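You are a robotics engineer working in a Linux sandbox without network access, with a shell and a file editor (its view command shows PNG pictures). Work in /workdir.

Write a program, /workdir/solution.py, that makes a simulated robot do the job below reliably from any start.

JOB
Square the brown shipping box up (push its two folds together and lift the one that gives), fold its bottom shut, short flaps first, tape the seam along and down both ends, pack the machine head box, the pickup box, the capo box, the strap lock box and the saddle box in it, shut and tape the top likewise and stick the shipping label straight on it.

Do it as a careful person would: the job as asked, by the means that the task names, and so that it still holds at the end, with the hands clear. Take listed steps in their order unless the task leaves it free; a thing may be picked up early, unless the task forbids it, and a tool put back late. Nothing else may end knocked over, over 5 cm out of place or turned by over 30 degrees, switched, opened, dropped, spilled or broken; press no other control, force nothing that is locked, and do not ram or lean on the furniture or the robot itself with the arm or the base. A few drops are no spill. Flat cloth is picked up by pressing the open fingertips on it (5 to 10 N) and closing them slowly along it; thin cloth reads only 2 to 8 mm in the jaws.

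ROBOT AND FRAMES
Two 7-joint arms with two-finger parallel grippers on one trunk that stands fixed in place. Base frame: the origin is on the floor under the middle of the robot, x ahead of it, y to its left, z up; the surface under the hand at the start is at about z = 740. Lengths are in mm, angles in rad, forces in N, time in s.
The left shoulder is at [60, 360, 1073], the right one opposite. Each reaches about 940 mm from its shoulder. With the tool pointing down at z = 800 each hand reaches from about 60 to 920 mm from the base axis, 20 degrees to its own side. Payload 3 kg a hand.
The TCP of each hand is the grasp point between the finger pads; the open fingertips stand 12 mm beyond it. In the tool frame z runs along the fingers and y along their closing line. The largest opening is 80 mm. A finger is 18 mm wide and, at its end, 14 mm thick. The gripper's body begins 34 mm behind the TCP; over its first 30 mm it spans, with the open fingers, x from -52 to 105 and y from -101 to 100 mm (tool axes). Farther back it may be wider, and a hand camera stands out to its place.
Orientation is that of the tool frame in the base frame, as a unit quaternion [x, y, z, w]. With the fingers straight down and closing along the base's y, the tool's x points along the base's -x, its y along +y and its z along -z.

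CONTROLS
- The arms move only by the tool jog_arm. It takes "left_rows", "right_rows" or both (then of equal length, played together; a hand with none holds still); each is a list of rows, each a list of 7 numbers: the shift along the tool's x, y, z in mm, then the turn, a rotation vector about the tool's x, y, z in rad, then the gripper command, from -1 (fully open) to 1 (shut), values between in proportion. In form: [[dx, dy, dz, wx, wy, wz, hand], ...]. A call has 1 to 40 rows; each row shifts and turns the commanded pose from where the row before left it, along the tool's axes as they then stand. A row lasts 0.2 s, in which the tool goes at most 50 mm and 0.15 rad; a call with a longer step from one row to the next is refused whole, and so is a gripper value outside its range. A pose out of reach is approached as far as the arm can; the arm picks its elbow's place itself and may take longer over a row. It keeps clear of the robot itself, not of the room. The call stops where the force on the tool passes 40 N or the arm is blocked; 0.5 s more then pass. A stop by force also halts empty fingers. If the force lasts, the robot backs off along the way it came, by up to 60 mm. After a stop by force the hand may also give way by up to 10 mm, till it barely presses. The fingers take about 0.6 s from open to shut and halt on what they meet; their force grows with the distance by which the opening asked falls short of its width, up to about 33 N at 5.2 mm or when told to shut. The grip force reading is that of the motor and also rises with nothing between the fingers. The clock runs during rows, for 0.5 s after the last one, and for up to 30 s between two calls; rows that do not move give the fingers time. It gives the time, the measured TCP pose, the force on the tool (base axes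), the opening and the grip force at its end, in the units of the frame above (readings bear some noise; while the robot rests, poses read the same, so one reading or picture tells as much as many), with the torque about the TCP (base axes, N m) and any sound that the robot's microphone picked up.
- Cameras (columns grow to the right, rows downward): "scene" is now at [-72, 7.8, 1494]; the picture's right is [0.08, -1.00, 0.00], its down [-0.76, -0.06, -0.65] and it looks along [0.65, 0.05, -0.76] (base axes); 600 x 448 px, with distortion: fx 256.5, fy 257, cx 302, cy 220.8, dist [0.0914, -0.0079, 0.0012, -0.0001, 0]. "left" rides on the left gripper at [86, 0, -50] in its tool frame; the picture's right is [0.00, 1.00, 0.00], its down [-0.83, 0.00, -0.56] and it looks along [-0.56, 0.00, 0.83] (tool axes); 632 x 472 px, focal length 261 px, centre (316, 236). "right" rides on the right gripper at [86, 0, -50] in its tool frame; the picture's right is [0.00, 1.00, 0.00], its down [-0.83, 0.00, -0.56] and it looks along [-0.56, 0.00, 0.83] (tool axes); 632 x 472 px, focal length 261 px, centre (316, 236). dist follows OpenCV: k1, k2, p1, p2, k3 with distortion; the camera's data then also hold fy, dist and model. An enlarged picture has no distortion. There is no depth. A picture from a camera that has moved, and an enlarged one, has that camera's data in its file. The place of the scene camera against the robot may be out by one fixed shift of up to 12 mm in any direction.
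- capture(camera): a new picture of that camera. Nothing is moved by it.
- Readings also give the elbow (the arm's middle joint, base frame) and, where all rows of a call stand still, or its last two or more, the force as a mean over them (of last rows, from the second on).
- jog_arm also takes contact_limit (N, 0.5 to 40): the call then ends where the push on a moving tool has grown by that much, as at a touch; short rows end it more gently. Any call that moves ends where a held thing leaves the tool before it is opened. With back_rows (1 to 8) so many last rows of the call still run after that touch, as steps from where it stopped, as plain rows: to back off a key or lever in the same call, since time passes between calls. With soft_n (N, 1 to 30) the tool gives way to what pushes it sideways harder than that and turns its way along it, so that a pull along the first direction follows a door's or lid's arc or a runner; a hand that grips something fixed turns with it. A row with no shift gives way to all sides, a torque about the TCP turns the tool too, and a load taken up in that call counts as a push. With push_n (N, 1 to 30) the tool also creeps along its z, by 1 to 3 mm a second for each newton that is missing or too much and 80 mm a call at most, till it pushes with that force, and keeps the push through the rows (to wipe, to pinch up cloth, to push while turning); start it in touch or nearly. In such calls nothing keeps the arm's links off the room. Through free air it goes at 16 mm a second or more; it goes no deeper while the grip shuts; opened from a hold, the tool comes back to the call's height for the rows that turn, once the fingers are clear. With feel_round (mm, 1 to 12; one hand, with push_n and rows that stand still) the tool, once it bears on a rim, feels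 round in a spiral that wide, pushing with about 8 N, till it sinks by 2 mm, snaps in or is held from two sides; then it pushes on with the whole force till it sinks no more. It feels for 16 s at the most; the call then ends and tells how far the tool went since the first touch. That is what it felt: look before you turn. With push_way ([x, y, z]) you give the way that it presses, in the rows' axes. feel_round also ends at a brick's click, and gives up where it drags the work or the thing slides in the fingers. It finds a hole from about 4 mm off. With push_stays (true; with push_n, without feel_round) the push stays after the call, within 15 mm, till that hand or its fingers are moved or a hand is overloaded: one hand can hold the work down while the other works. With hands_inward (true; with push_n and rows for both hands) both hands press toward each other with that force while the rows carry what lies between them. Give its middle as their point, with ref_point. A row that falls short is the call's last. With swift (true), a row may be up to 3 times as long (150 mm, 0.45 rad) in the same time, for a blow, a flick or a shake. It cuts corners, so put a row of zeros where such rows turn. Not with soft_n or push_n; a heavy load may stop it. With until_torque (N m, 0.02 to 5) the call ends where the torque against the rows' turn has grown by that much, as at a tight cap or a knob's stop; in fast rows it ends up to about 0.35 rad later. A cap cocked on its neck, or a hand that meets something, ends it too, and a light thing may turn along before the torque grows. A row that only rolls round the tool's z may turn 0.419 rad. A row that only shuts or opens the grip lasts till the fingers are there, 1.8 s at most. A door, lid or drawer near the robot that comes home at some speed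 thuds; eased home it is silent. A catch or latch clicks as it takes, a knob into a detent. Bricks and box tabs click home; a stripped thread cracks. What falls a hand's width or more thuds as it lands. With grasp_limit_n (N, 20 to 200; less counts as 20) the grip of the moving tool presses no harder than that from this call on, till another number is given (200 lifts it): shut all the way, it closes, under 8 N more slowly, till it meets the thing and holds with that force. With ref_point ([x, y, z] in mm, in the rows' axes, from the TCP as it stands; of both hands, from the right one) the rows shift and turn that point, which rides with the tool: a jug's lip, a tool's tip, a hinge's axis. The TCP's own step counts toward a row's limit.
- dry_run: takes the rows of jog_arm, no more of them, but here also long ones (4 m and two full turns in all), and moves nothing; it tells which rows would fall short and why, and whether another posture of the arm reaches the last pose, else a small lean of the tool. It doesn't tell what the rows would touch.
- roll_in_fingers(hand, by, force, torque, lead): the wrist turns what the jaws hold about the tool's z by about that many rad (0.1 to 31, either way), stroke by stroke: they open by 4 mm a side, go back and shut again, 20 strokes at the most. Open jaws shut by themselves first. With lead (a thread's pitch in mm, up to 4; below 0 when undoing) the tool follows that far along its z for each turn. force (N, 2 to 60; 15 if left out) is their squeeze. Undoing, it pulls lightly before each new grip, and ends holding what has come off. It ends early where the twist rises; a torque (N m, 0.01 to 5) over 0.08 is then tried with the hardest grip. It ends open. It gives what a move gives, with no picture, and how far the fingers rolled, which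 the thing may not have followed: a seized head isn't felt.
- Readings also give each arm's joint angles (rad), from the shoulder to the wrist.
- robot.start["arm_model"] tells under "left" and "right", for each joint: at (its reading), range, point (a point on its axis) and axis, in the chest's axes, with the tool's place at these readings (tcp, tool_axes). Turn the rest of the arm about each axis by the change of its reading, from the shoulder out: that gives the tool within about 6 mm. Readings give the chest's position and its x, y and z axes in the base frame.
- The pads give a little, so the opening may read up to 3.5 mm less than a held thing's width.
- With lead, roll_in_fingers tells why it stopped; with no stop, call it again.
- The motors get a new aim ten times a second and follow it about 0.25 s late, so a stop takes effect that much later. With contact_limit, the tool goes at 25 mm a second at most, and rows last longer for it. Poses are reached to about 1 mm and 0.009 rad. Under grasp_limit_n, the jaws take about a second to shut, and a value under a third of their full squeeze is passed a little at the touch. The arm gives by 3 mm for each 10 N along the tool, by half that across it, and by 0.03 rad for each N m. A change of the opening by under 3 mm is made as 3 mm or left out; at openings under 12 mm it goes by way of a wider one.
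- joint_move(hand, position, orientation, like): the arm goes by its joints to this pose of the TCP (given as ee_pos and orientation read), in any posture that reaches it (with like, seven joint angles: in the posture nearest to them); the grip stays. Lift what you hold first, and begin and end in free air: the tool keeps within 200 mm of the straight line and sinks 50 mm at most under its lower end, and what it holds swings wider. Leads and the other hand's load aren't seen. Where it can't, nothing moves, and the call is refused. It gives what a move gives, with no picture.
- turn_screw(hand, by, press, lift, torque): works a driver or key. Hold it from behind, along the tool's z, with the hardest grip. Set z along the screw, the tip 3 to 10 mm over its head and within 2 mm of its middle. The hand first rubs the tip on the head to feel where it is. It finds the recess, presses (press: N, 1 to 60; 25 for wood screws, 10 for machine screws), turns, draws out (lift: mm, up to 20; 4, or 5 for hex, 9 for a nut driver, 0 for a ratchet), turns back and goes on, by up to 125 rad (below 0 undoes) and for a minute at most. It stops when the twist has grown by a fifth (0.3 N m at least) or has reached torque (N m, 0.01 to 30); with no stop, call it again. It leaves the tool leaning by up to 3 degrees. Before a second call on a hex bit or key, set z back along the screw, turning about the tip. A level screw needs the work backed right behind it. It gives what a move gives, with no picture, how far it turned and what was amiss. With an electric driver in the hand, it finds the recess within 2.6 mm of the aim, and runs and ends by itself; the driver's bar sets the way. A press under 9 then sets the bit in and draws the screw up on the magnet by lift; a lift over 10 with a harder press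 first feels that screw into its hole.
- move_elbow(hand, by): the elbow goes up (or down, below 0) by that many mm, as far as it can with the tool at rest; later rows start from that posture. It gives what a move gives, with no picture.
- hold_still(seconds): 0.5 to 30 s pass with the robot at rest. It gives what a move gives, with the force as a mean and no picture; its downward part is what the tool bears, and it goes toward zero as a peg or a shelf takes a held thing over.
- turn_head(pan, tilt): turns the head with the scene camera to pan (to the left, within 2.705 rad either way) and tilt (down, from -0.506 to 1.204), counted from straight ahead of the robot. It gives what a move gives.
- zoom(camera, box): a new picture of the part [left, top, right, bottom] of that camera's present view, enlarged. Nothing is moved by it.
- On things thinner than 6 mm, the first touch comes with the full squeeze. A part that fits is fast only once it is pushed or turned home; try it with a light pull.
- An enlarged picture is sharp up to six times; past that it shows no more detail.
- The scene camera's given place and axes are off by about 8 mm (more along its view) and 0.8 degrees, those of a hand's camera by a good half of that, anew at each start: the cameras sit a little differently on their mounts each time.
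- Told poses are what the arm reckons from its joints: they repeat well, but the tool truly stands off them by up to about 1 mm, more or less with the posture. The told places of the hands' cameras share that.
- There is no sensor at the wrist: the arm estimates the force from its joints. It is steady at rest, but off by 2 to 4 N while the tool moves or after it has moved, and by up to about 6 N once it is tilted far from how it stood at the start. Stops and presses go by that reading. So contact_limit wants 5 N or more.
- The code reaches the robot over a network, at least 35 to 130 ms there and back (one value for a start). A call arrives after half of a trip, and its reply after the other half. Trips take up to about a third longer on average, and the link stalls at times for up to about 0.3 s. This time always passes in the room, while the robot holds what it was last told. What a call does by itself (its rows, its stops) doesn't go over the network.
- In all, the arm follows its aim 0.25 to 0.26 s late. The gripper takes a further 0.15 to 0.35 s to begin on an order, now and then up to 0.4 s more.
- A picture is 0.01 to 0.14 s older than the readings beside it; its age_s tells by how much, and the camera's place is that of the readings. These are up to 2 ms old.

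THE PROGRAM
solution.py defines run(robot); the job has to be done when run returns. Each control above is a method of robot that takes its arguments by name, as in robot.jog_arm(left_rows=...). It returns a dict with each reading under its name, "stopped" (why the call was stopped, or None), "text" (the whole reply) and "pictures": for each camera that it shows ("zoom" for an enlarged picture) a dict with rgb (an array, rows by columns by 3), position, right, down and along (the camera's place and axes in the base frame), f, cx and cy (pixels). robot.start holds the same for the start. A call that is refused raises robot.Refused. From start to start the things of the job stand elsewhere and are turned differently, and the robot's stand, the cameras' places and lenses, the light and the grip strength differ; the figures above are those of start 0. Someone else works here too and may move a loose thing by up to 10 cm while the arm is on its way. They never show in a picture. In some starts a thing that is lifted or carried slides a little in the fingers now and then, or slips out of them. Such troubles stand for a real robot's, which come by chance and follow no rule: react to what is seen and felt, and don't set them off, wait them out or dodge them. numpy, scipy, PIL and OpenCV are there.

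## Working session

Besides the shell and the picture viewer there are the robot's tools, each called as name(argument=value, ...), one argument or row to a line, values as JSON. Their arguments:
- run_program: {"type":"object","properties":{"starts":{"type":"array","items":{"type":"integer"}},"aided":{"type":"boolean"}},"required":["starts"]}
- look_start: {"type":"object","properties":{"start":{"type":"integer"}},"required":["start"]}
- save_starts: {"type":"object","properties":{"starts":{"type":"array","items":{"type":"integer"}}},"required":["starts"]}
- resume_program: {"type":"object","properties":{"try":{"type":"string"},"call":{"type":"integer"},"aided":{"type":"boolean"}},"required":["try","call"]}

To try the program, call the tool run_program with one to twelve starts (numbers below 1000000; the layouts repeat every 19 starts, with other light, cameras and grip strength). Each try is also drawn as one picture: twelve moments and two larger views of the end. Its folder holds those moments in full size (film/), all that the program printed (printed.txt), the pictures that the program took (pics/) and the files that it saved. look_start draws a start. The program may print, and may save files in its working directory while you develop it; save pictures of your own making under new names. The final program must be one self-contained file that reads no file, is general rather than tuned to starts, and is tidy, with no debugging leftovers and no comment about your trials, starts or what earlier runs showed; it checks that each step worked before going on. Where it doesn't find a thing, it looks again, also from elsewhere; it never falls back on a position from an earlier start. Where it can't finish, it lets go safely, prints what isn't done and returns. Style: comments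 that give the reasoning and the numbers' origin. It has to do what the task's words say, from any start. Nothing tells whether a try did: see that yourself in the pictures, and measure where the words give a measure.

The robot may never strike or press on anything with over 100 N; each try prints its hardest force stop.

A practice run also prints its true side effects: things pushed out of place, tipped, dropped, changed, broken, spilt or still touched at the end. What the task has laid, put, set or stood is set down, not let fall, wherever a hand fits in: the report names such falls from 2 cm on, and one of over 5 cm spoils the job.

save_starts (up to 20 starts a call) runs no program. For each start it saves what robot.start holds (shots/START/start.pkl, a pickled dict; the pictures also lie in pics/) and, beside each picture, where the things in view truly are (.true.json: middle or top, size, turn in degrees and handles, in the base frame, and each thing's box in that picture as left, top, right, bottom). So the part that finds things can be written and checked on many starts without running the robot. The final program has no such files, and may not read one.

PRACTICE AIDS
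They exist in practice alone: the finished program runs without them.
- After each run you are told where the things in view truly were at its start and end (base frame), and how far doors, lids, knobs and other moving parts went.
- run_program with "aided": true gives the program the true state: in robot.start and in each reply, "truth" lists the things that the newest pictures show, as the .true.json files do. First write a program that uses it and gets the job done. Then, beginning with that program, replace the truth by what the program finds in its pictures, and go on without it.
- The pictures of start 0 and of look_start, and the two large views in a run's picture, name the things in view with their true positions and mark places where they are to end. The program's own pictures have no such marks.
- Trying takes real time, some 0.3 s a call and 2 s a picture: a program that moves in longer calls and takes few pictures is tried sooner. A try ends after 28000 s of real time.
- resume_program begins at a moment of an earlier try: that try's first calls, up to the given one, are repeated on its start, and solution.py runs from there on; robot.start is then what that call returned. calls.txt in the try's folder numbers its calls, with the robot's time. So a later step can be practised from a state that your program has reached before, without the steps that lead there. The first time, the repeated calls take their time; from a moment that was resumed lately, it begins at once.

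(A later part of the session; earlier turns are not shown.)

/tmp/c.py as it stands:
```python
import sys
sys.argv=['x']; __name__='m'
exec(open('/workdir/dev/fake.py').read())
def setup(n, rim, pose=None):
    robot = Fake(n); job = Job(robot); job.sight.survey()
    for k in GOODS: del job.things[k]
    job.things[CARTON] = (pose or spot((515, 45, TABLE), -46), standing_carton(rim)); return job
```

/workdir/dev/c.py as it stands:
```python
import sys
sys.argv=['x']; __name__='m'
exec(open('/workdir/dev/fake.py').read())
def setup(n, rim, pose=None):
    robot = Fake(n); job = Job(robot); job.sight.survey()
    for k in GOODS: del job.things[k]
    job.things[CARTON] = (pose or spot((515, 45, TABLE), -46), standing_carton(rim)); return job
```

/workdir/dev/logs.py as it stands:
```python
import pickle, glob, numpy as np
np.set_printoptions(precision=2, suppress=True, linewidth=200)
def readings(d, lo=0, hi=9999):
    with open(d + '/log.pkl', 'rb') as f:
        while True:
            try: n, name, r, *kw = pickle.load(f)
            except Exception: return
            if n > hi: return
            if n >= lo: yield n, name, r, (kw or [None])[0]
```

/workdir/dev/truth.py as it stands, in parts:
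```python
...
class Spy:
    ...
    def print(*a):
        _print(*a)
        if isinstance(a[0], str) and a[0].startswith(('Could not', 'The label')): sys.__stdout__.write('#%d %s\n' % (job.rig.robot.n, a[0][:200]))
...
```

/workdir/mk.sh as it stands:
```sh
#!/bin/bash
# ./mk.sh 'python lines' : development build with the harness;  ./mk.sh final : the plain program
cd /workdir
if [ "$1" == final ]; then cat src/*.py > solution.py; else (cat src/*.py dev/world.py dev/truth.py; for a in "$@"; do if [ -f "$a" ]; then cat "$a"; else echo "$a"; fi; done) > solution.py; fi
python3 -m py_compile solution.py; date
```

```bash
cd /workdir && sed -n 150,414p src/b_arm.py
```

```text
    def __init__(self, centre, half, colour=None, turn=np.eye(3), round=False, vague=False):
        self.pose, self.half = (np.asarray(centre, float), turn), np.asarray(half, float)
        self.colour, self.round, self.vague = colour, round, vague or not colour
        self.corners = place(self.pose, CORNERS * self.half)

    def gaps(self, points):
        out = np.abs(local(self.pose, points))
        if self.round:
            out = np.stack([np.hypot(out[..., 0], out[..., 1]), out[..., 2]], axis=-1) - self.half[1:]
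        else:
            out = out - self.half
        return np.linalg.norm(np.maximum(out, 0), axis=-1) + np.minimum(out.max(-1), 0)

    def hits(self, eye, rays):
        """How far along rays from the eye it is met; infinite where it is missed."""
        eye, rays = local(self.pose, eye), rays @ self.pose[1] + 1e-12
        faces = np.stack([-self.half - eye, self.half - eye])[:, None] / rays
        near, far = faces.min(axis=0).max(axis=1), faces.max(axis=0).min(axis=1)
        if self.round:
            square = (rays[:, :2] ** 2).sum(axis=1)
            middle = -rays[:, :2] @ eye[:2] / square
            chord = np.sqrt(np.maximum(middle ** 2 + (self.half[0] ** 2 - eye[:2] @ eye[:2]) / square, 0))
            near, far = np.maximum(near, middle - chord), np.minimum(far, middle + chord)
        return np.where((near < far) & (near > 0), near, np.inf)

    def edges(self, spacing):
        """Points along its edges in its own frame, and the edges' directions there."""
        if self.round:
            angles = steps(0, 360, math.degrees(spacing / self.half[0]))[1:]
            rows = [(np.array([cos(a), sin(a), end]) * self.half, (-sin(a), cos(a), 0))
                    for a in angles for end in (-1, 1)]
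        else:
            counts = np.round(2 * self.half / spacing).astype(int)
            rows = [(np.insert(corner, axis, (2 * i + 1) / n - 1) * self.half, np.eye(3)[axis])
                    for axis, n in enumerate(counts) for i in range(n) for corner in CORNERS[:4, 1:]]
        return np.array(rows).reshape(-1, 2, 3).transpose(1, 0, 2)


def corners(pose, solids):
    return place(pose, np.vstack([solid.corners for solid in solids]))


# The head and its mast as a hand's camera sees them, with the 25 mm that the robot itself keeps from them.
HEAD = [Solid((-176, 0, 1130), (45, 45, 390), round=True), Solid((-120, 0, 1505), (75, 110, 45))]


class Room:
    """What the arms must keep clear of: the robot's head, the bench's top, the wall at the left, and the things."""

    def __init__(self):
        self.wall = (np.array([0.0, 520.0, 0.0]), -Y)   # a point and the normal; cautious until it is seen
        self.front = (np.array([450.0, 0.0, 0.0]), X)   # the bench's near edge, likewise
        self.things = {}                               # name: (pose, solids)

    def bound(self, mat, half):
        self.wall = (place(mat, (half[1] + 8) * Y), -mat[1][:, 1])
        self.front = (place(mat, -(half[0] + 15) * X), mat[1][:, 0])

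    def gaps(self, centres, radii, skip=()):
        """How far balls are from all that; beyond 100 it does not matter."""
        gap, behind = (centres - self.wall[0]) @ self.wall[1], centres[..., 0] < 100
        gap[behind] = np.minimum.reduce([gap[behind]] + [solid.gaps(centres[behind]) for solid in HEAD])
        if "bench" not in skip:
            gap = np.minimum(gap, centres[..., 2] - TABLE)
        for name, (pose, solids) in self.things.items():
            if name not in skip:
                points, hull = local(pose, centres), corners(ORIGIN, solids)
                near = np.all((points > hull.min(axis=0) - 100) & (points < hull.max(axis=0) + 100), axis=-1)
                if near.any():
                    gap[near] = np.minimum.reduce([gap[near]] + [solid.gaps(points[near]) for solid in solids])
        return gap - radii

    def inside(self, point):
        """How far a point is from the bench's near edge."""
        return (point - self.front[0]) @ self.front[1]

    def space(self, pose, half, skip=()):
        """How far a footprint of that half length and width would be from the things."""
        points = place(pose, [(x, y, 20) for x in steps(-half[0], half[0], 25) for y in steps(-half[1], half[1], 25)])
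        return self.gaps(points, 0, [BENCH, *skip]).min()

    @contextmanager
    def supposing(self, changes):
        """For trying plans out: the room with things {name: (pose, solids)} put elsewhere, or with None away."""
        actual = dict(self.things)
        self.things.update(changes)
        for name in [name for name, thing in changes.items() if thing is None]:
            del self.things[name]
        try:
            yield
        finally:
            self.things.clear()
            self.things.update(actual)


class Planner:
    """Picks postures for tool paths, and finds free ways from one posture to another."""

    def __init__(self, start, room):
        chest = np.array(start["chest position"])
        self.arms = {hand: Arm(start["arm_model"][hand], chest) for hand in HANDS}
        self.room = room
        self.rng = np.random.default_rng(0)

    def clearance(self, hand, Q, touch=None):
        """How far the postures Q keep from the room and from the arm's own base and upper arm.

        With touch (names of things) the hand is at work on them, along a path that the step
        itself lays out: the hand is not held off those things, nor the fingers off the bench.
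        """
        centres, radii, link = self.arms[hand].balls(Q)

        def from_room(links, skip=()):
            mine = np.isin(link, links)
            return self.room.gaps(centres[:, mine], radii[mine], skip).min(axis=1)

        def from_own(links, others):
            mine, theirs = np.isin(link, links), np.isin(link, others)
            return ball_gap(centres[:, mine], radii[mine], centres[:, theirs], radii[theirs])

        gaps = [from_own([5, 6, 7, 8], [0, 1]), from_own([7, 8], [2, 3])]
        if touch is None:
            return np.minimum.reduce(gaps + [from_room(range(2, 9))])
        # At work the places of hand and wrist are known exactly, and the hand's balls are generous by a few mm.
        near = np.minimum.reduce([from_room([4, 5, 6]) - 5, from_room([7], touch), from_room([8], [*touch, "bench"])])
        return np.minimum.reduce(gaps + [from_room([2, 3]), from_room([4, 5, 6], touch), ARM_GAP + 2 * near])

    def shape(self, hand, Q, at_work=False):
        """An arm's balls as (centres, radii); at work the hands may come nearer to each other, as to the room.

        The robot itself halts an arm that comes within some 28 mm of the other's shoulder.
        """
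        centres, radii, link = self.arms[hand].balls(Q)
        return centres, radii + 15 * (link <= 1) - at_work * ARM_GAP / 2 * (link >= 7)

    def mutual(self, left, right):
        return ball_gap(*self.shape("left", left), *self.shape("right", right))

    def guard(self, hand, now, poses):
        """Refuses a move that would take the arm's links into the wall, the bench or the head.

        At a joint's limit the controller swings the elbow in a way that cannot be foreseen.
        """
        arm = self.arms[hand]
        track = np.vstack([now, arm.follow(now[None], poses)[0][0]])
        margins = np.minimum(track - arm.low, arm.high - track).min(axis=1)
        if margins.min() < min(0.02, margins[0] - 0.01):
            raise Failed(f"the {hand} arm would meet a joint's limit")
        centres, radii, link = arm.balls(track)
        links = (link >= 2) & (link < 7)
        gaps = self.room.gaps(centres[:, links], radii[links], self.room.things).min(axis=1)
        if gaps.min() < min(0, gaps[0] - 2):
            raise Failed(f"the {hand} arm would touch the wall, the bench or the head")

    def tracks(self, hand, poses, now, touch):
        """The usable ways to play the poses as (worth, reserve, track), best first."""
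        arm = self.arms[hand]
        Q = arm.postures(poses[0], now, self.rng)
        tracks, reserve = arm.follow(Q, poses) if len(Q) else (Q, np.zeros(0))
        tracks, reserve = tracks[reserve > -0.5], reserve[reserve > -0.5]
        if not len(tracks):
            return []
        room = self.clearance(hand, tracks.reshape(-1, 7), touch).reshape(len(tracks), -1).min(axis=1)
        reserve = np.minimum(np.minimum(reserve, room / ARM_GAP - 1), 1.5)
        way = 0.08 * np.abs(tracks[:, 0] - now).sum(axis=1)
        tracks, reserve, way = (values[np.argsort(way - reserve)[:40]] for values in (tracks, reserve, way))
        off_path, off_elbow = arm.steadiness(tracks, poses)
        reserve = np.minimum(reserve, off_path)
        worth = reserve - way - np.clip(reserve - off_elbow, 0, 1) / 2
        return [(worth[i], reserve[i], tracks[i]) for i in np.argsort(-worth) if reserve[i] > -0.5]

    def choose(self, phases, now, touch, stay=()):
        """The postures in which to begin a plan: (reserve, {hand: posture}), or (-9, None)."""
        dense, legs = densify({hand: [p[0]] + p for hand, p in chain(phases).items()}, 30, 0.12)
        firsts = np.cumsum([1] + [len(next(iter(phase.values()))) for phase in phases])
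        cuts = [firsts[k] for k, phase in enumerate(phases) if k and isinstance(phase, Afresh)]
        spans = [slice(a, b) for a, b in zip([0, *(np.searchsorted(legs, cuts, "right") - 1)],
                                             [*np.searchsorted(legs, cuts), len(legs)])]

        def options(hand, span):
            if hand not in dense:
                found = [(9, 9, np.tile(now[hand], (span.stop - span.start, 1)))]
            elif hand in stay:   # it has no choice
                found = [(9, 9, self.arms[hand].follow(now[hand][None], dense[hand][span])[0][0])]
            else:
                found = self.tracks(hand, dense[hand][span], now[hand], touch)
            return [(*option, self.shape(hand, option[2], True)) for option in found]

        rights = options("right", slice(0, len(legs)))
        lefts = [options("left", span) for span in spans if rights]
        best = (-99, -9, None)
        for worth_r, spare_r, right, (centres, radii) in rights:
            partners = []
            for span, choices in zip(spans, lefts):
                partners.append((-99, -9, None))
                for worth_l, spare_l, left, shape in choices:
                    if min(worth_l, worth_r) > max(best[0], partners[-1][0]):
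                        spare = min(spare_l, spare_r, ball_gap(*shape, centres[span], radii).min() / ARM_GAP - 1)
                        worth = spare + min(worth_l - spare_l, worth_r - spare_r)
                        if spare > -0.5 and worth > partners[-1][0]:
                            partners[-1] = (worth, spare, left[0])
            worth, spare = (min(partner[k] for partner in partners) for k in (0, 1))
            if worth > best[0]:
                best = (worth, spare, {"left": [partner[2] for partner in partners], "right": [right[0]]})
        if best[2] is None:
            return -9, None
        for hand in dense:
            self.arms[hand].served = np.vstack([self.arms[hand].served, *best[2][hand]])
        return best[1], {hand: postures[0] for hand, postures in best[2].items()}

    def way(self, hand, now, goal, direct=True):
        """Joint waypoints from the present posture to the goal, clear of everything, or None."""
        arm, other = self.arms[hand], now["left" if hand == "right" else "right"]

        def pair(Q):
            return (Q, other[None]) if hand == "left" else (other[None], Q)

        def gaps(Q):
            return np.minimum(self.clearance(hand, Q), self.mutual(*pair(Q)))

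        ends = np.array([now[hand], goal])
        end_gaps = gaps(ends) - 3
        if self.mutual(*pair(ends[1:])) < -ARM_GAP:   # the other arm is where this one is to go
            return None

        def free(a, b):
            # Near its ends the way may be as tight as they are; elsewhere it keeps a wide berth.
            Q = np.linspace(a, b, 2 + int(np.abs(b - a).sum() / 0.06))
            need = (end_gaps + 40 * np.abs(Q[:, None] - ends).max(axis=2)).min(axis=1)
            return bool(np.all(gaps(Q) >= np.minimum(need, 2 * ARM_GAP)))

        if direct and free(*ends):
            return [goal]
        trees = [([ends[0]], [-1]), ([ends[1]], [-1])]
        for k in range(2500):   # two trees of free postures grow until they see each other
            (nodes, parents), (far_nodes, far_parents) = trees[k % 2], trees[1 - k % 2]
            aim = ends[0] + (ends[1] - ends[0]) * self.rng.random() + self.rng.normal(0, 0.4 + k / 1500, 7)
            aim = np.clip(aim, arm.low + JOINT_MARGIN, arm.high - JOINT_MARGIN)
            i = int(np.argmin(np.linalg.norm(np.array(nodes) - aim, axis=1)))
            new = nodes[i] + (aim - nodes[i]) * min(1, self.rng.choice([0.2, 0.8]) / np.linalg.norm(aim - nodes[i]))
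            if not free(nodes[i], new):
                continue
            nodes.append(new)
            parents.append(i)
            j = int(np.argmin(np.linalg.norm(np.array(far_nodes) - new, axis=1)))
            if free(new, far_nodes[j]):
                halves = [self.branch(nodes, parents, len(nodes) - 1), self.branch(far_nodes, far_parents, j)]
                chain = halves[k % 2][::-1] + halves[1 - k % 2]
                short, i = [], 0
                while i < len(chain) - 1:
                    i = next(j for j in range(len(chain) - 1 - (i == 0), i, -1)
                             if j == i + 1 or free(chain[i], chain[j]))
                    short.append(chain[i])
                return short
        return None

    @staticmethod
    def branch(nodes, parents, i):
        chain = []
        while i >= 0:
            chain.append(nodes[i])
            i = parents[i]
        return chain
```

```bash
cd /workdir && grep -l "no posture" runs/{09[5-9],10[0-9]}_start*/trace.txt; sed -n 1,148p src/b_arm.py
```

```text
runs/103_start95/trace.txt
runs/103_start98/trace.txt

# ---------------------------------------------------------------- the arms' model and posture planning

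# The hand in tool axes. The fingertips are 12 beyond the TCP and 18 wide; the body is a bar of
# 38 x 200; a block sits on its -x side, and the camera on a stalk on its +x side.
TIP, FINGER_HALF_WIDTH, FINGER_THICK = 12.0, 9.0, 14.0
HAND_BALLS = ([(0, y, z, 25) for y in (-80, -48, -16, 16, 48, 80) for z in (-57, -86)]
              + [(-36, 0, -56, 22), (-36, 0, -76, 22), (93, 0, -64, 21), (58, 0, -79, 12)])
JOINT_MARGIN = 0.12   # rad; nearer to a limit the controller leaves the least-motion rule
ARM_GAP = 15.0        # what the arms are to keep from the room and from each other


class Arm:
    """Kinematics of one arm for many postures at once, and its shape as a set of balls."""

    def __init__(self, model, chest):
        self.at = np.array(model["at"])
        self.low, self.high = np.array(model["range"]).T
        self.points = np.array(model["point"]) + chest
        self.axes = np.array([unit(a) for a in model["axis"]])
        self.tool = (np.array(model["tcp"]) + chest,
                     Rotation.from_matrix(np.array(model["tool_axes"]).T).as_matrix())
        self.cross = np.array([np.cross(np.eye(3), a) for a in self.axes])
        shoulder, upper, elbow, wrist = self.points[[0, 2, 3, 4]]
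        fore = self.axes[4] * np.sign(self.axes[4] @ (wrist - elbow))
        links = [(0, shoulder - 150 * Z, 75), (0, shoulder - 270 * Z, 90),
                 (1, shoulder + 0.45 * (upper - shoulder), 65), (2, shoulder + 0.8 * (upper - shoulder), 65),
                 (3, wrist - 300 * fore, 65), (4, wrist - 215 * fore, 62), (5, wrist, 51),
                 (5, place(self.tool, [0, 0, -232]), 52), (5, place(self.tool, [0, 0, -185]), 50),
                 (6, place(self.tool, [0, 0, -135]), 47)]
        for side in (-1, 1):   # the joints' drums, and the forearm's bridge, taken on both sides
            links += [(1, shoulder + 70 * side * self.axes[1], 66), (2, elbow + 55 * side * self.axes[3], 60),
                      (4, wrist - 125 * fore + 60 * side * self.axes[5], 48),
                      (4, wrist + 70 * side * self.axes[5], 51), (6, place(self.tool, [0, 68 * side, -130]), 26)]
        self.links = sorted(links, key=lambda ball: ball[0])
        self.opening = 80.0
        self.load = []   # balls (x, y, z, radius in tool axes) round what the hand holds
        self.served = self.at[None]   # postures that have served for a plan; some are too rare to be drawn twice
        self.shunned = np.zeros((0, 7))   # and those that have just let one down

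    def frames(self, Q):
        """Each link's motion from the model's posture, as turns (n, 7, 3, 3) and shifts (n, 7, 3)."""
        angle = (Q - self.at)[..., None, None]
        own = np.eye(3) + np.sin(angle) * self.cross + (1 - np.cos(angle)) * (self.cross @ self.cross)
        own_shift = self.points - np.einsum("njab,jb->nja", own, self.points)
        turns, shifts = own.copy(), own_shift.copy()
        for j in range(1, 7):
            turns[:, j] = turns[:, j - 1] @ own[:, j]
            shifts[:, j] = shifts[:, j - 1] + np.einsum("nab,nb->na", turns[:, j - 1], own_shift[:, j])
        return turns, shifts

    def pose(self, q):
        turns, shifts = self.frames(np.asarray(q)[None])
        return compose((shifts[0, 6], turns[0, 6]), self.tool)

    def elbow(self, q):
        turns, shifts = self.frames(q[None])
        return turns[0, 2] @ self.points[3] + shifts[0, 2]

    def step_to(self, Q, pose, damping=1e-5):
        """One least-motion step of the postures Q towards a pose; also how far off they were, and the Jacobians, transposed."""
        turns, shifts = self.frames(Q)
        p, R = turns[:, 6] @ self.tool[0] + shifts[:, 6], turns[:, 6] @ self.tool[1]
        axes = np.einsum("njab,jb->nja", turns, self.axes)
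        points = np.einsum("njab,jb->nja", turns, self.points) + shifts
        Jt = np.concatenate([np.cross(axes, p[:, None] - points) / 1000, axes], axis=2)
        error = np.hstack([(pose[0] - p) / 1000, Rotation.from_matrix(pose[1] @ R.transpose(0, 2, 1)).as_rotvec()])
        dq = (Jt @ np.linalg.solve(Jt.transpose(0, 2, 1) @ Jt + damping * np.eye(6), error[..., None]))[..., 0]
        dq *= np.minimum(1, 0.5 / (np.abs(dq).max(axis=1, keepdims=True) + 1e-9))
        return Q + dq, np.linalg.norm(error, axis=1), Jt

    def postures(self, pose, near, rng):
        """A spread of postures that reach a pose: random ones drawn to it, then their neighbours."""
        Q = np.vstack([near, self.served[np.argsort(self.step_to(self.served, pose)[1])[:12]],
                       near + rng.normal(0, 0.5, (30, 7)), rng.uniform(self.low, self.high, (220, 7))])
        for rounds in (35, 12):
            for _ in range(rounds):
                Q, off, _ = self.step_to(np.clip(Q, self.low + JOINT_MARGIN, self.high - JOINT_MARGIN), pose, 1e-3)
            Q = Q[(off < 2e-3) & np.all(np.abs(Q[:, None] - self.shunned).max(axis=2) > 0.25, axis=1)]
            Q = Q[~np.tril(np.abs(Q[:, None] - Q).max(axis=2) < 0.1, -1).any(axis=1)]
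            if rounds == 12 or not len(Q):
                return Q
            Q = np.vstack([Q] + [Q + rng.normal(0, 0.35, Q.shape) for _ in range(4)])

    def follow(self, Q, poses):
        """The postures (n, t, 7) in which the controller would take the tool through the poses.

        Also gives each one's reserve: under 0 it nears a joint's limit, or a singular posture, at which the
        least difference sends the arm another way; at -1 it meets them.
        """
        track, reserve = [], np.full(len(Q), 9.0)
        for pose in poses:
            before = Q
            for _ in range(3):
                Q, off, Jt = self.step_to(Q, pose)
            # The tool's least speed for 1 rad/s of the joints.
            ease = np.sqrt(np.abs(np.linalg.eigvalsh(Jt.transpose(0, 2, 1) @ Jt)[:, 0]))
            # With its bridge rolled towards the upper arm, the forearm folds up 0.16 rad less.
            margin = np.minimum(np.minimum(Q - self.low, self.high - Q).min(axis=1),
                                self.high[3] + 0.16 * np.sin(Q[:, 4]) - Q[:, 3])
            reserve = np.minimum.reduce([reserve, margin / JOINT_MARGIN - 1, (2e-3 - off) * 2e3,
                                         (0.42 - np.abs(Q - before).max(axis=1)) * 8, (Q[:, 3] - 0.6) * 4,
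                                         ease / 0.04 - 1])
            track.append(Q)
        return np.stack(track, axis=1), reserve

    def elbow_way(self, Q, pose):
        """The joints' motion that swings the elbow and leaves the tool at its pose."""
        return np.linalg.svd(self.step_to(Q, pose)[2])[0][..., -1]

    def steadiness(self, tracks, poses):
        """The tracks' reserves if the path is 7 mm off, and if a joint move leaves the elbow a little elsewhere.

        Near a singular posture they may fork, or run into it.
        """
        offs = np.repeat(7 * np.vstack([np.eye(3), -np.eye(3), np.zeros((2, 3))]), len(tracks), axis=0)
        elbow = 0.15 * self.elbow_way(tracks[:, 0], poses[0])
        others, reserve = self.follow(np.vstack([tracks[:, 0] + way * elbow for way in (0, 0, 0, 0, 0, 0, 1, -1)]),
                                      [(p + offs, R) for p, R in poses])
        fork = np.abs(others.reshape(8, *tracks.shape) - tracks)[:6].max(axis=(0, 2, 3))
        return 2 - fork / 0.2, reserve.reshape(8, -1)[6:].min(axis=0)

    def balls(self, Q, loaded=True):
        """Centres (n, k, 3), radii and link numbers of the balls; 7 is the hand, 8 its fingers and load."""
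        fingers = [(0, side * (self.opening / 2 + out), z, radius)
                   for side in (-1, 1) for out, z, radius in ((7, 2, 11), (12, -20, 14))]
        rows = (self.links + [(7, place(self.tool, b[:3]), b[3]) for b in HAND_BALLS]
                + [(8, place(self.tool, b[:3]), b[3]) for b in fingers + self.load * loaded])
        link = np.array([row[0] for row in rows])
        turns, shifts = self.frames(Q)
        own = np.minimum(link, 6)
        centres = np.einsum("nkab,kb->nka", turns[:, own], np.array([row[1] for row in rows])) + shifts[:, own]
        return centres, np.array([row[2] for row in rows], float), link


def ball_gap(a, ra, b, rb):
    """The least gap between two sets of balls, for each of n moments."""
    square = ((a * a).sum(-1)[:, :, None] + (b * b).sum(-1)[:, None] - 2 * a @ b.transpose(0, 2, 1))
    return (np.sqrt(np.maximum(square, 0)) - ra[:, None] - rb).min(axis=(1, 2))


CORNERS = np.array([(i, j, k) for i in (-1, 1) for j in (-1, 1) for k in (-1, 1)], float)


class Solid:
    """A part of a thing: a block, or with round=True a cylinder about its z. Sizes are halves.

    A vague part helps to find the thing by its colour, but its outline is not measured.
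```

```bash
cd /workdir && cat > solution.py <<'EOF'
import pickle
def run(robot):
    r = robot.capture(camera='scene')
    pickle.dump({**{k: v for k, v in robot.start.items() if k != 'pictures'}, 'truth': r.get('truth', []) + robot.capture(camera='right').get('truth', [])}, open('dump.pkl', 'wb'))
    print([robot.start[h + '_joint angles'] for h in ('left', 'right')])
EOF
```

```text
(no output)
```

resume_program(
  try="runs/105_start1002",
  call=181,
  aided=true,
)

```text
start 1002: the program ran to its end; ended at 271 s after 2 calls; force stops 0; side effects: post gun is still touched; picture: runs/116_start1002/film.png
truly, at the start (base frame, mm): brown shipping box middle [535.0, 171.0, 742.0], turned -90.0 degrees; machine head box middle [510.0, 380.0, 759.0], turned -86.0 degrees; brown shipping box inside top [490.0, 171.0, 829.0], turned -90.0 degrees; pickup box middle [425.0, 375.0, 758.0], turned -89.0 degrees; capo box middle [780.0, 333.0, 754.0], turned -160.0 degrees; strap lock box middle [599.0, 457.0, 755.0], turned -52.0 degrees; saddle box middle [812.0, 98.0, 752.0], turned 102.0 degrees; shipping label middle [680.0, -380.0, 815.0], turned -90.0 degrees; brown shipping box back wall middle [535.0, -1.0, 752.0], turned to 178.0 degrees (shut 90.0, open 0.0); brown shipping box back top flap middle [629.0, -1.0, 752.0], turned to 0.0 degrees (shut 90.0, open 0.0); brown shipping box back bottom flap middle [441.0, -1.0, 752.0], turned to 0.0 degrees (shut 90.0, open 0.0); brown shipping box left bottom flap middle [445.0, 200.0, 749.0], turned to 0.0 degrees (shut 90.0, open 0.0); red tape gun middle [548.0, -216.0, 769.0], turned 2.0 degrees; brown shipping box front top flap middle [629.0, 171.0, 742.0], turned to 0.0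 degrees (shut 90.0, open 0.0); brown shipping box left wall middle [535.0, 200.0, 749.0], turned to 2.0 degrees (shut 90.0, open 0.0); brown shipping box left top flap middle [626.0, 200.0, 749.0], turned to 0.0 degrees (shut 90.0, open 0.0)
truly, at the end (base frame, mm): brown shipping box middle [464.0, -15.0, 877.0], turned -42.0 degrees; machine head box middle [510.0, 380.0, 759.0], turned -86.0 degrees; pickup box middle [425.0, 375.0, 758.0], turned -89.0 degrees; capo box middle [780.0, 333.0, 754.0], turned -160.0 degrees; strap lock box middle [599.0, 457.0, 755.0], turned -52.0 degrees; saddle box middle [812.0, 98.0, 752.0], turned 102.0 degrees; shipping label middle [680.0, -380.0, 815.0], turned -90.0 degrees; red tape gun middle [736.0, -139.0, 987.0], turned 139.0 degrees; brown shipping box left bottom flap middle [468.0, 98.0, 926.0], turned to 87.4 degrees (shut 90.0, open 0.0); brown shipping box front bottom flap middle [483.0, 7.0, 961.0], turned to 41.4 degrees (shut 90.0, open 0.0); brown shipping box back bottom flap middle [563.0, 93.0, 961.0], turned to 41.5 degrees (shut 90.0, open 0.0); brown shipping box left wall middle [436.0, 128.0, 877.0], turned to 89.2 degrees (shut 90.0, open 0.0); brown shipping box right bottom flap middle [578.0, 2.0, 926.0], turned to 87.4 degrees (shut 90.0, open 0.0); brown shipping box back wall middle [582.0, 115.0, 877.0], turned to 90.8 degrees (shut 90.0, open 0.0); brown shipping box left top flap middle [435.0, 128.0, 787.0], turned to -1.2 degrees (shut 90.0, open 0.0); brown shipping box front top flap middle [464.0, -14.0, 783.0], turned to 0.7 degrees (shut 90.0, open 0.0)
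truly, parts that move: brown shipping box back wall turns from 90 (shut) to 0 (open) degrees: 178 at the start, 80.3 to 178 on the way, 90.8 at the end; brown shipping box back top flap turns from 90 (shut) to 0 (open) degrees: 0 at the start, -0.3 to 1.4 on the way, 1.4 at the end; brown shipping box back bottom flap turns from 90 (shut) to 0 (open) degrees: 0 at the start, -8.4 to 87.6 on the way, 41.5 at the end; brown shipping box left bottom flap turns from 90 (shut) to 0 (open) degrees: 0 at the start, 0 to 90.6 on the way, 87.4 at the end; brown shipping box front top flap turns from 90 (shut) to 0 (open) degrees: 0 at the start, -0.1 to 2.3 on the way, 0.7 at the end; brown shipping box left wall turns from 90 (shut) to 0 (open) degrees: 2 at the start, 2 to 99.7 on the way, 89.2 at the end; brown shipping box left top flap turns from 90 (shut) to 0 (open) degrees: 0 at the start, -1.3 to 0 on the way, -1.2 at the end; brown shipping box front bottom flap turns from 90 (shut) to 0 (open) degrees: 0 at the start, -0.1 to 87.3 on the way, 41.4 at the end
[[-0.705, -0.853, 1.236, 2.541, 1.398, 0.841, -1.089], [-0.965, 1.522, 1.459, 1.908, -1.15, 0.272, 0.086]]
```

resume_program(
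  try="runs/105_start1005",
  call=231,
  aided=true,
)

```text
start 1005: the program ran to its end; ended at 395 s after 2 calls; force stops 0; side effects: post gun is still touched; picture: runs/117_start1005/film.png
truly, at the start (base frame, mm): brown shipping box middle [435.0, 171.0, 742.0], turned -90.0 degrees; machine head box middle [517.0, 427.0, 759.0], turned 6.0 degrees; brown shipping box inside top [390.0, 171.0, 829.0], turned -90.0 degrees; pickup box middle [394.0, 384.0, 758.0], turned 89.0 degrees; capo box middle [661.0, 376.0, 754.0], turned -173.0 degrees; strap lock box middle [610.0, 221.0, 755.0], turned 104.0 degrees; saddle box middle [696.0, 219.0, 752.0], turned -55.0 degrees; shipping label middle [580.0, -380.0, 815.0], turned -90.0 degrees; brown shipping box back top flap middle [529.0, -1.0, 752.0], turned to 0.0 degrees (shut 90.0, open 0.0); brown shipping box back wall middle [435.0, -1.0, 752.0], turned to 178.0 degrees (shut 90.0, open 0.0); shipping box leaflet middle [869.0, 130.0, 873.0], turned -90.0 degrees; brown shipping box left wall middle [435.0, 200.0, 749.0], turned to 2.0 degrees (shut 90.0, open 0.0); brown shipping box front top flap middle [529.0, 171.0, 742.0], turned to 0.0 degrees (shut 90.0, open 0.0); brown shipping box left top flap middle [526.0, 200.0, 749.0], turned to 0.0 degrees (shut 90.0, open 0.0); red tape gun middle [448.0, -216.0, 769.0], turned 2.0 degrees; brown shipping box left bottom flap middle [345.0, 200.0, 749.0], turned to 0.0 degrees (shut 90.0, open 0.0)
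truly, at the end (base frame, mm): brown shipping box middle [465.0, -15.0, 877.0], turned -42.0 degrees; machine head box middle [517.0, 427.0, 759.0], turned 6.0 degrees; brown shipping box inside top [524.0, 51.0, 922.0], turned -42.0 degrees; pickup box middle [386.0, 444.0, 758.0], turned 89.0 degrees; capo box middle [661.0, 376.0, 754.0], turned -173.0 degrees; strap lock box middle [544.0, 340.0, 755.0], turned -101.0 degrees; saddle box middle [696.0, 219.0, 752.0], turned -55.0 degrees; shipping label middle [580.0, -380.0, 815.0], turned -90.0 degrees; red tape gun middle [597.0, -14.0, 1086.0], turned -41.0 degrees; brown shipping box left bottom flap middle [470.0, 99.0, 924.0], turned to 90.0 degrees (shut 90.0, open 0.0); brown shipping box front bottom flap middle [494.0, 18.0, 928.0], turned to 90.3 degrees (shut 90.0, open 0.0); brown shipping box back bottom flap middle [554.0, 83.0, 928.0], turned to 90.3 degrees (shut 90.0, open 0.0); brown shipping box left wall middle [437.0, 129.0, 877.0], turned to 89.9 degrees (shut 90.0, open 0.0); brown shipping box back wall middle [583.0, 116.0, 877.0], turned to 90.1 degrees (shut 90.0, open 0.0); brown shipping box left top flap middle [436.0, 129.0, 787.0], turned to -1.1 degrees (shut 90.0, open 0.0); brown shipping box front top flap middle [466.0, -14.0, 783.0], turned to 1.2 degrees (shut 90.0, open 0.0)
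truly, parts that move: brown shipping box back top flap turns from 90 (shut) to 0 (open) degrees: 0 at the start, -0.3 to 1.6 on the way, 0.9 at the end; brown shipping box back wall turns from 90 (shut) to 0 (open) degrees: 178 at the start, 79.9 to 178 on the way, 90.1 at the end; brown shipping box left wall turns from 90 (shut) to 0 (open) degrees: 2 at the start, 2 to 100.1 on the way, 89.9 at the end; brown shipping box front top flap turns from 90 (shut) to 0 (open) degrees: 0 at the start, 0 to 2.3 on the way, 1.2 at the end; brown shipping box left top flap turns from 90 (shut) to 0 (open) degrees: 0 at the start, -1.3 to 0 on the way, -1.1 at the end; brown shipping box left bottom flap turns from 90 (shut) to 0 (open) degrees: 0 at the start, 0 to 90.1 on the way, 90 at the end; brown shipping box back bottom flap turns from 90 (shut) to 0 (open) degrees: 0 at the start, -8.5 to 90.3 on the way, 90.3 at the end; brown shipping box front bottom flap turns from 90 (shut) to 0 (open) degrees: 0 at the start, -0.3 to 90.3 on the way, 90.3 at the end
[[-0.723, -0.892, 1.236, 2.543, 1.412, 0.883, -1.1], [-0.332, 0.175, 0.791, 2.325, -0.625, -0.483, 0.225]]
```

resume_program(
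  try="runs/105_start1000",
  call=252,
  aided=true,
)

```text
start 1000: the program ran to its end; ended at 446 s after 2 calls; force stops 0; side effects: post gun is still touched; picture: runs/118_start1000/film.png
truly, at the start (base frame, mm): brown shipping box middle [372.0, 176.0, 742.0], turned -91.0 degrees; machine head box middle [415.0, 397.0, 759.0], turned -90.0 degrees; brown shipping box inside top [328.0, 177.0, 829.0], turned -91.0 degrees; pickup box middle [321.0, 425.0, 758.0], turned 25.0 degrees; capo box middle [485.0, 365.0, 754.0], turned 77.0 degrees; strap lock box middle [664.0, 444.0, 755.0], turned 171.0 degrees; saddle box middle [632.0, 67.0, 752.0], turned 167.0 degrees; shipping label middle [584.0, -415.0, 815.0], turned -74.0 degrees; shipping box leaflet middle [875.0, 124.0, 873.0], turned -75.0 degrees; brown shipping box back top flap middle [463.0, 2.0, 752.0], turned to 0.0 degrees (shut 90.0, open 0.0); brown shipping box left wall middle [373.0, 205.0, 749.0], turned to 2.0 degrees (shut 90.0, open 0.0); brown shipping box left top flap middle [463.0, 203.0, 749.0], turned to 0.0 degrees (shut 90.0, open 0.0); brown shipping box left bottom flap middle [282.0, 207.0, 749.0], turned to 0.0 degrees (shut 90.0, open 0.0); brown shipping box front top flap middle [466.0, 174.0, 742.0], turned to 0.0 degrees (shut 90.0, open 0.0); brown shipping box front bottom flap middle [278.0, 178.0, 742.0], turned to 0.0 degrees (shut 90.0, open 0.0); brown shipping box back wall middle [369.0, 4.0, 752.0], turned to 178.0 degrees (shut 90.0, open 0.0)
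truly, at the end (base frame, mm): brown shipping box middle [465.0, -11.0, 877.0], turned -42.0 degrees; machine head box middle [415.0, 397.0, 759.0], turned -90.0 degrees; brown shipping box inside top [523.0, 54.0, 922.0], turned -42.0 degrees; pickup box middle [321.0, 425.0, 758.0], turned 25.0 degrees; capo box middle [485.0, 365.0, 754.0], turned 77.0 degrees; strap lock box middle [664.0, 444.0, 755.0], turned 171.0 degrees; saddle box middle [600.0, 340.0, 752.0], turned -180.0 degrees; shipping label middle [584.0, -415.0, 815.0], turned -74.0 degrees; red tape gun middle [351.0, 206.0, 1023.0], turned -43.0 degrees; brown shipping box back bottom flap middle [554.0, 86.0, 928.0], turned to 90.3 degrees (shut 90.0, open 0.0); brown shipping box left bottom flap middle [469.0, 102.0, 924.0], turned to 90.0 degrees (shut 90.0, open 0.0); brown shipping box back wall middle [583.0, 119.0, 877.0], turned to 90.6 degrees (shut 90.0, open 0.0); brown shipping box front bottom flap middle [494.0, 22.0, 928.0], turned to 90.2 degrees (shut 90.0, open 0.0); brown shipping box left wall middle [437.0, 132.0, 877.0], turned to 89.4 degrees (shut 90.0, open 0.0); brown shipping box back top flap middle [582.0, 118.0, 783.0], turned to 1.6 degrees (shut 90.0, open 0.0); brown shipping box left top flap middle [436.0, 132.0, 787.0], turned to -1.1 degrees (shut 90.0, open 0.0)
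truly, parts that move: brown shipping box back top flap turns from 90 (shut) to 0 (open) degrees: 0 at the start, -0.2 to 3.2 on the way, 1.6 at the end; brown shipping box left wall turns from 90 (shut) to 0 (open) degrees: 2 at the start, 2 to 100 on the way, 89.4 at the end; brown shipping box left top flap turns from 90 (shut) to 0 (open) degrees: 0 at the start, -1.2 to 0 on the way, -1.1 at the end; brown shipping box left bottom flap turns from 90 (shut) to 0 (open) degrees: 0 at the start, -0.3 to 90.6 on the way, 90 at the end; brown shipping box front top flap turns from 90 (shut) to 0 (open) degrees: 0 at the start, 0 to 2.3 on the way, 0.8 at the end; brown shipping box front bottom flap turns from 90 (shut) to 0 (open) degrees: 0 at the start, -0.5 to 90.3 on the way, 90.2 at the end; brown shipping box back wall turns from 90 (shut) to 0 (open) degrees: 178 at the start, 80 to 178 on the way, 90.6 at the end; brown shipping box back bottom flap turns from 90 (shut) to 0 (open) degrees: 0 at the start, -8.4 to 90.3 on the way, 90.3 at the end
[[0.449, 0.271, -0.274, 1.922, 0.653, 1.431, -2.388], [0.047, 0.527, 1.333, 2.199, -2.169, 1.108, 1.408]]
```

```bash
cd /workdir && ./mk.sh; cat dev/revive.py; ls runs | tail -3; grep -h -B8 "no posture" runs/103_start9[58]/trace.txt | cut -c1-150 | head -30
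```

```text
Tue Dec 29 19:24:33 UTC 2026
"""a Job on the kinematic fake in the state of a run: job = revive('093_start60', step, call)"""
exec(open('/workdir/dev/c.py').read()); exec(open('/workdir/dev/logs.py').read())
_src = open('/workdir/dev/truth.py').read(); exec(_src[_src.index('def rich'):_src.index('def true_carton')])
def revive(run, step, call=None):
    d = '/workdir/runs/' + run; st = rich(pickle.load(open(d + '/step_%02d.pkl' % step, 'rb'))); robot = Fake(st['layout']); robot.start = dict(st['start'])
    robot.arms = {h: Arm(robot.start['arm_model'][h], np.array(robot.start['chest position'])) for h in HANDS}
    job = Job(robot); g = job.rig; job.things.update(st['things']); g.room.wall, g.room.front, g.jaws = st['wall'], st['front'], st['jaws']; job.__dict__.update(st['job'])
    r = [x[2] for x in readings(d, 0, call or st['n']) if not isinstance(x[2], str) and 'left_joint angles' in x[2]][-1]
    for h in HANDS: robot.q[h] = np.array(r[h + '_joint angles']); robot.w[h] = g.jaws[h] = r[h + '_grip_width']; robot.aim[h] = g.aim[h] = robot.arms[h].pose(robot.q[h])
    g.reply = robot.reply(); return job
116_start1002
117_start1005
118_start1000
   look #186 tape gun slr share 0.92 of 2126 moved [-0.7 -0.5] -0.0  ERR [-0.3 -2.1] 0.2  2s
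   295 #187 move(chain([over, near]))          r F[-0.8 -2.7 -1.6] d[-0.1  0.   0. ] T-0.11 w50.4
   297 #188 move(down, contact_limit=12)       r F[-2.5 -0.9  4.5] d[-0.9 -0.2  1.1] T0.14 w50.4
   299 #189 if not take({"right": HANDLE_WIDTH r F[-2.2 -1.4  3.5] d[-0.4 -0.3  1.2] T0.13 w21.9
   301 #190 move(lift, step=20)                r F[-0.2 -2.6 -6.2] d[ 0.2 -0.3  0.7] T0.15 w21.9
   plan (0, 40) 0.2
   posture off by 0.18
   plan None -9.0
Could not tape its bottom: no posture of the arms serves for the move.
--
   look #221 tape gun slr share 0.94 of 2163 moved [-0.4 -0.5] -0.0  ERR [-1.1 -1.7] 0.3  3s
   361 #222 move(chain([over, near]))          r F[-0.1 -1.8 -1.2] d[-0.  -0.  -0.6] T-0.13 w50.1
   364 #223 move(down, contact_limit=12)       r F[-2.4 -1.9  4.8] d[-0.4  0.6  1.6] T0.13 w50.1
   365 #224 if not take({"right": HANDLE_WIDTH r F[-1.2  0.1  3.1] d[-0.2  0.7  1.1] T0.15 w21.9
   367 #225 move(lift, step=20)                r F[-1.3  0.5 -5.8] d[-0.2 -0.3  0. ] T-0.17 w21.9
   plan (0, 40) 0.2
   posture off by 0.20
   plan None -9.0
Could not tape its bottom: no posture of the arms serves for the move.
--
   look #261 tape gun slr share 0.93 of 2137 moved [-0.4 -0.4] -0.0  ERR [-1.1 -2.4] -0.1  3s
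   436 #262 move(chain([over, near]))          r F[-2.3  0.8  0.7] d[-0.3 -0.2 -0.6] T-0.40 w50.1
   438 #263 move(down, contact_limit=12)       r F[-2.1 -1.9  4.7] d[-2.  -0.2  1.1] T0.24 w50.1
   440 #264 if not take({"right": HANDLE_WIDTH r F[-1.  -0.6  3.5] d[-1.2 -0.3  1.2] T0.17 w21.9
   443 #265 move(lift, step=20)                r F[-0.6 -1.6 -5.3] d[ 0.4 -0.3  0.2] T0.09 w21.9
   plan (0, 40) 0.2
   posture off by 0.19
   plan None -9.0
Could not tape its bottom: no posture of the arms serves for the move.
--
```

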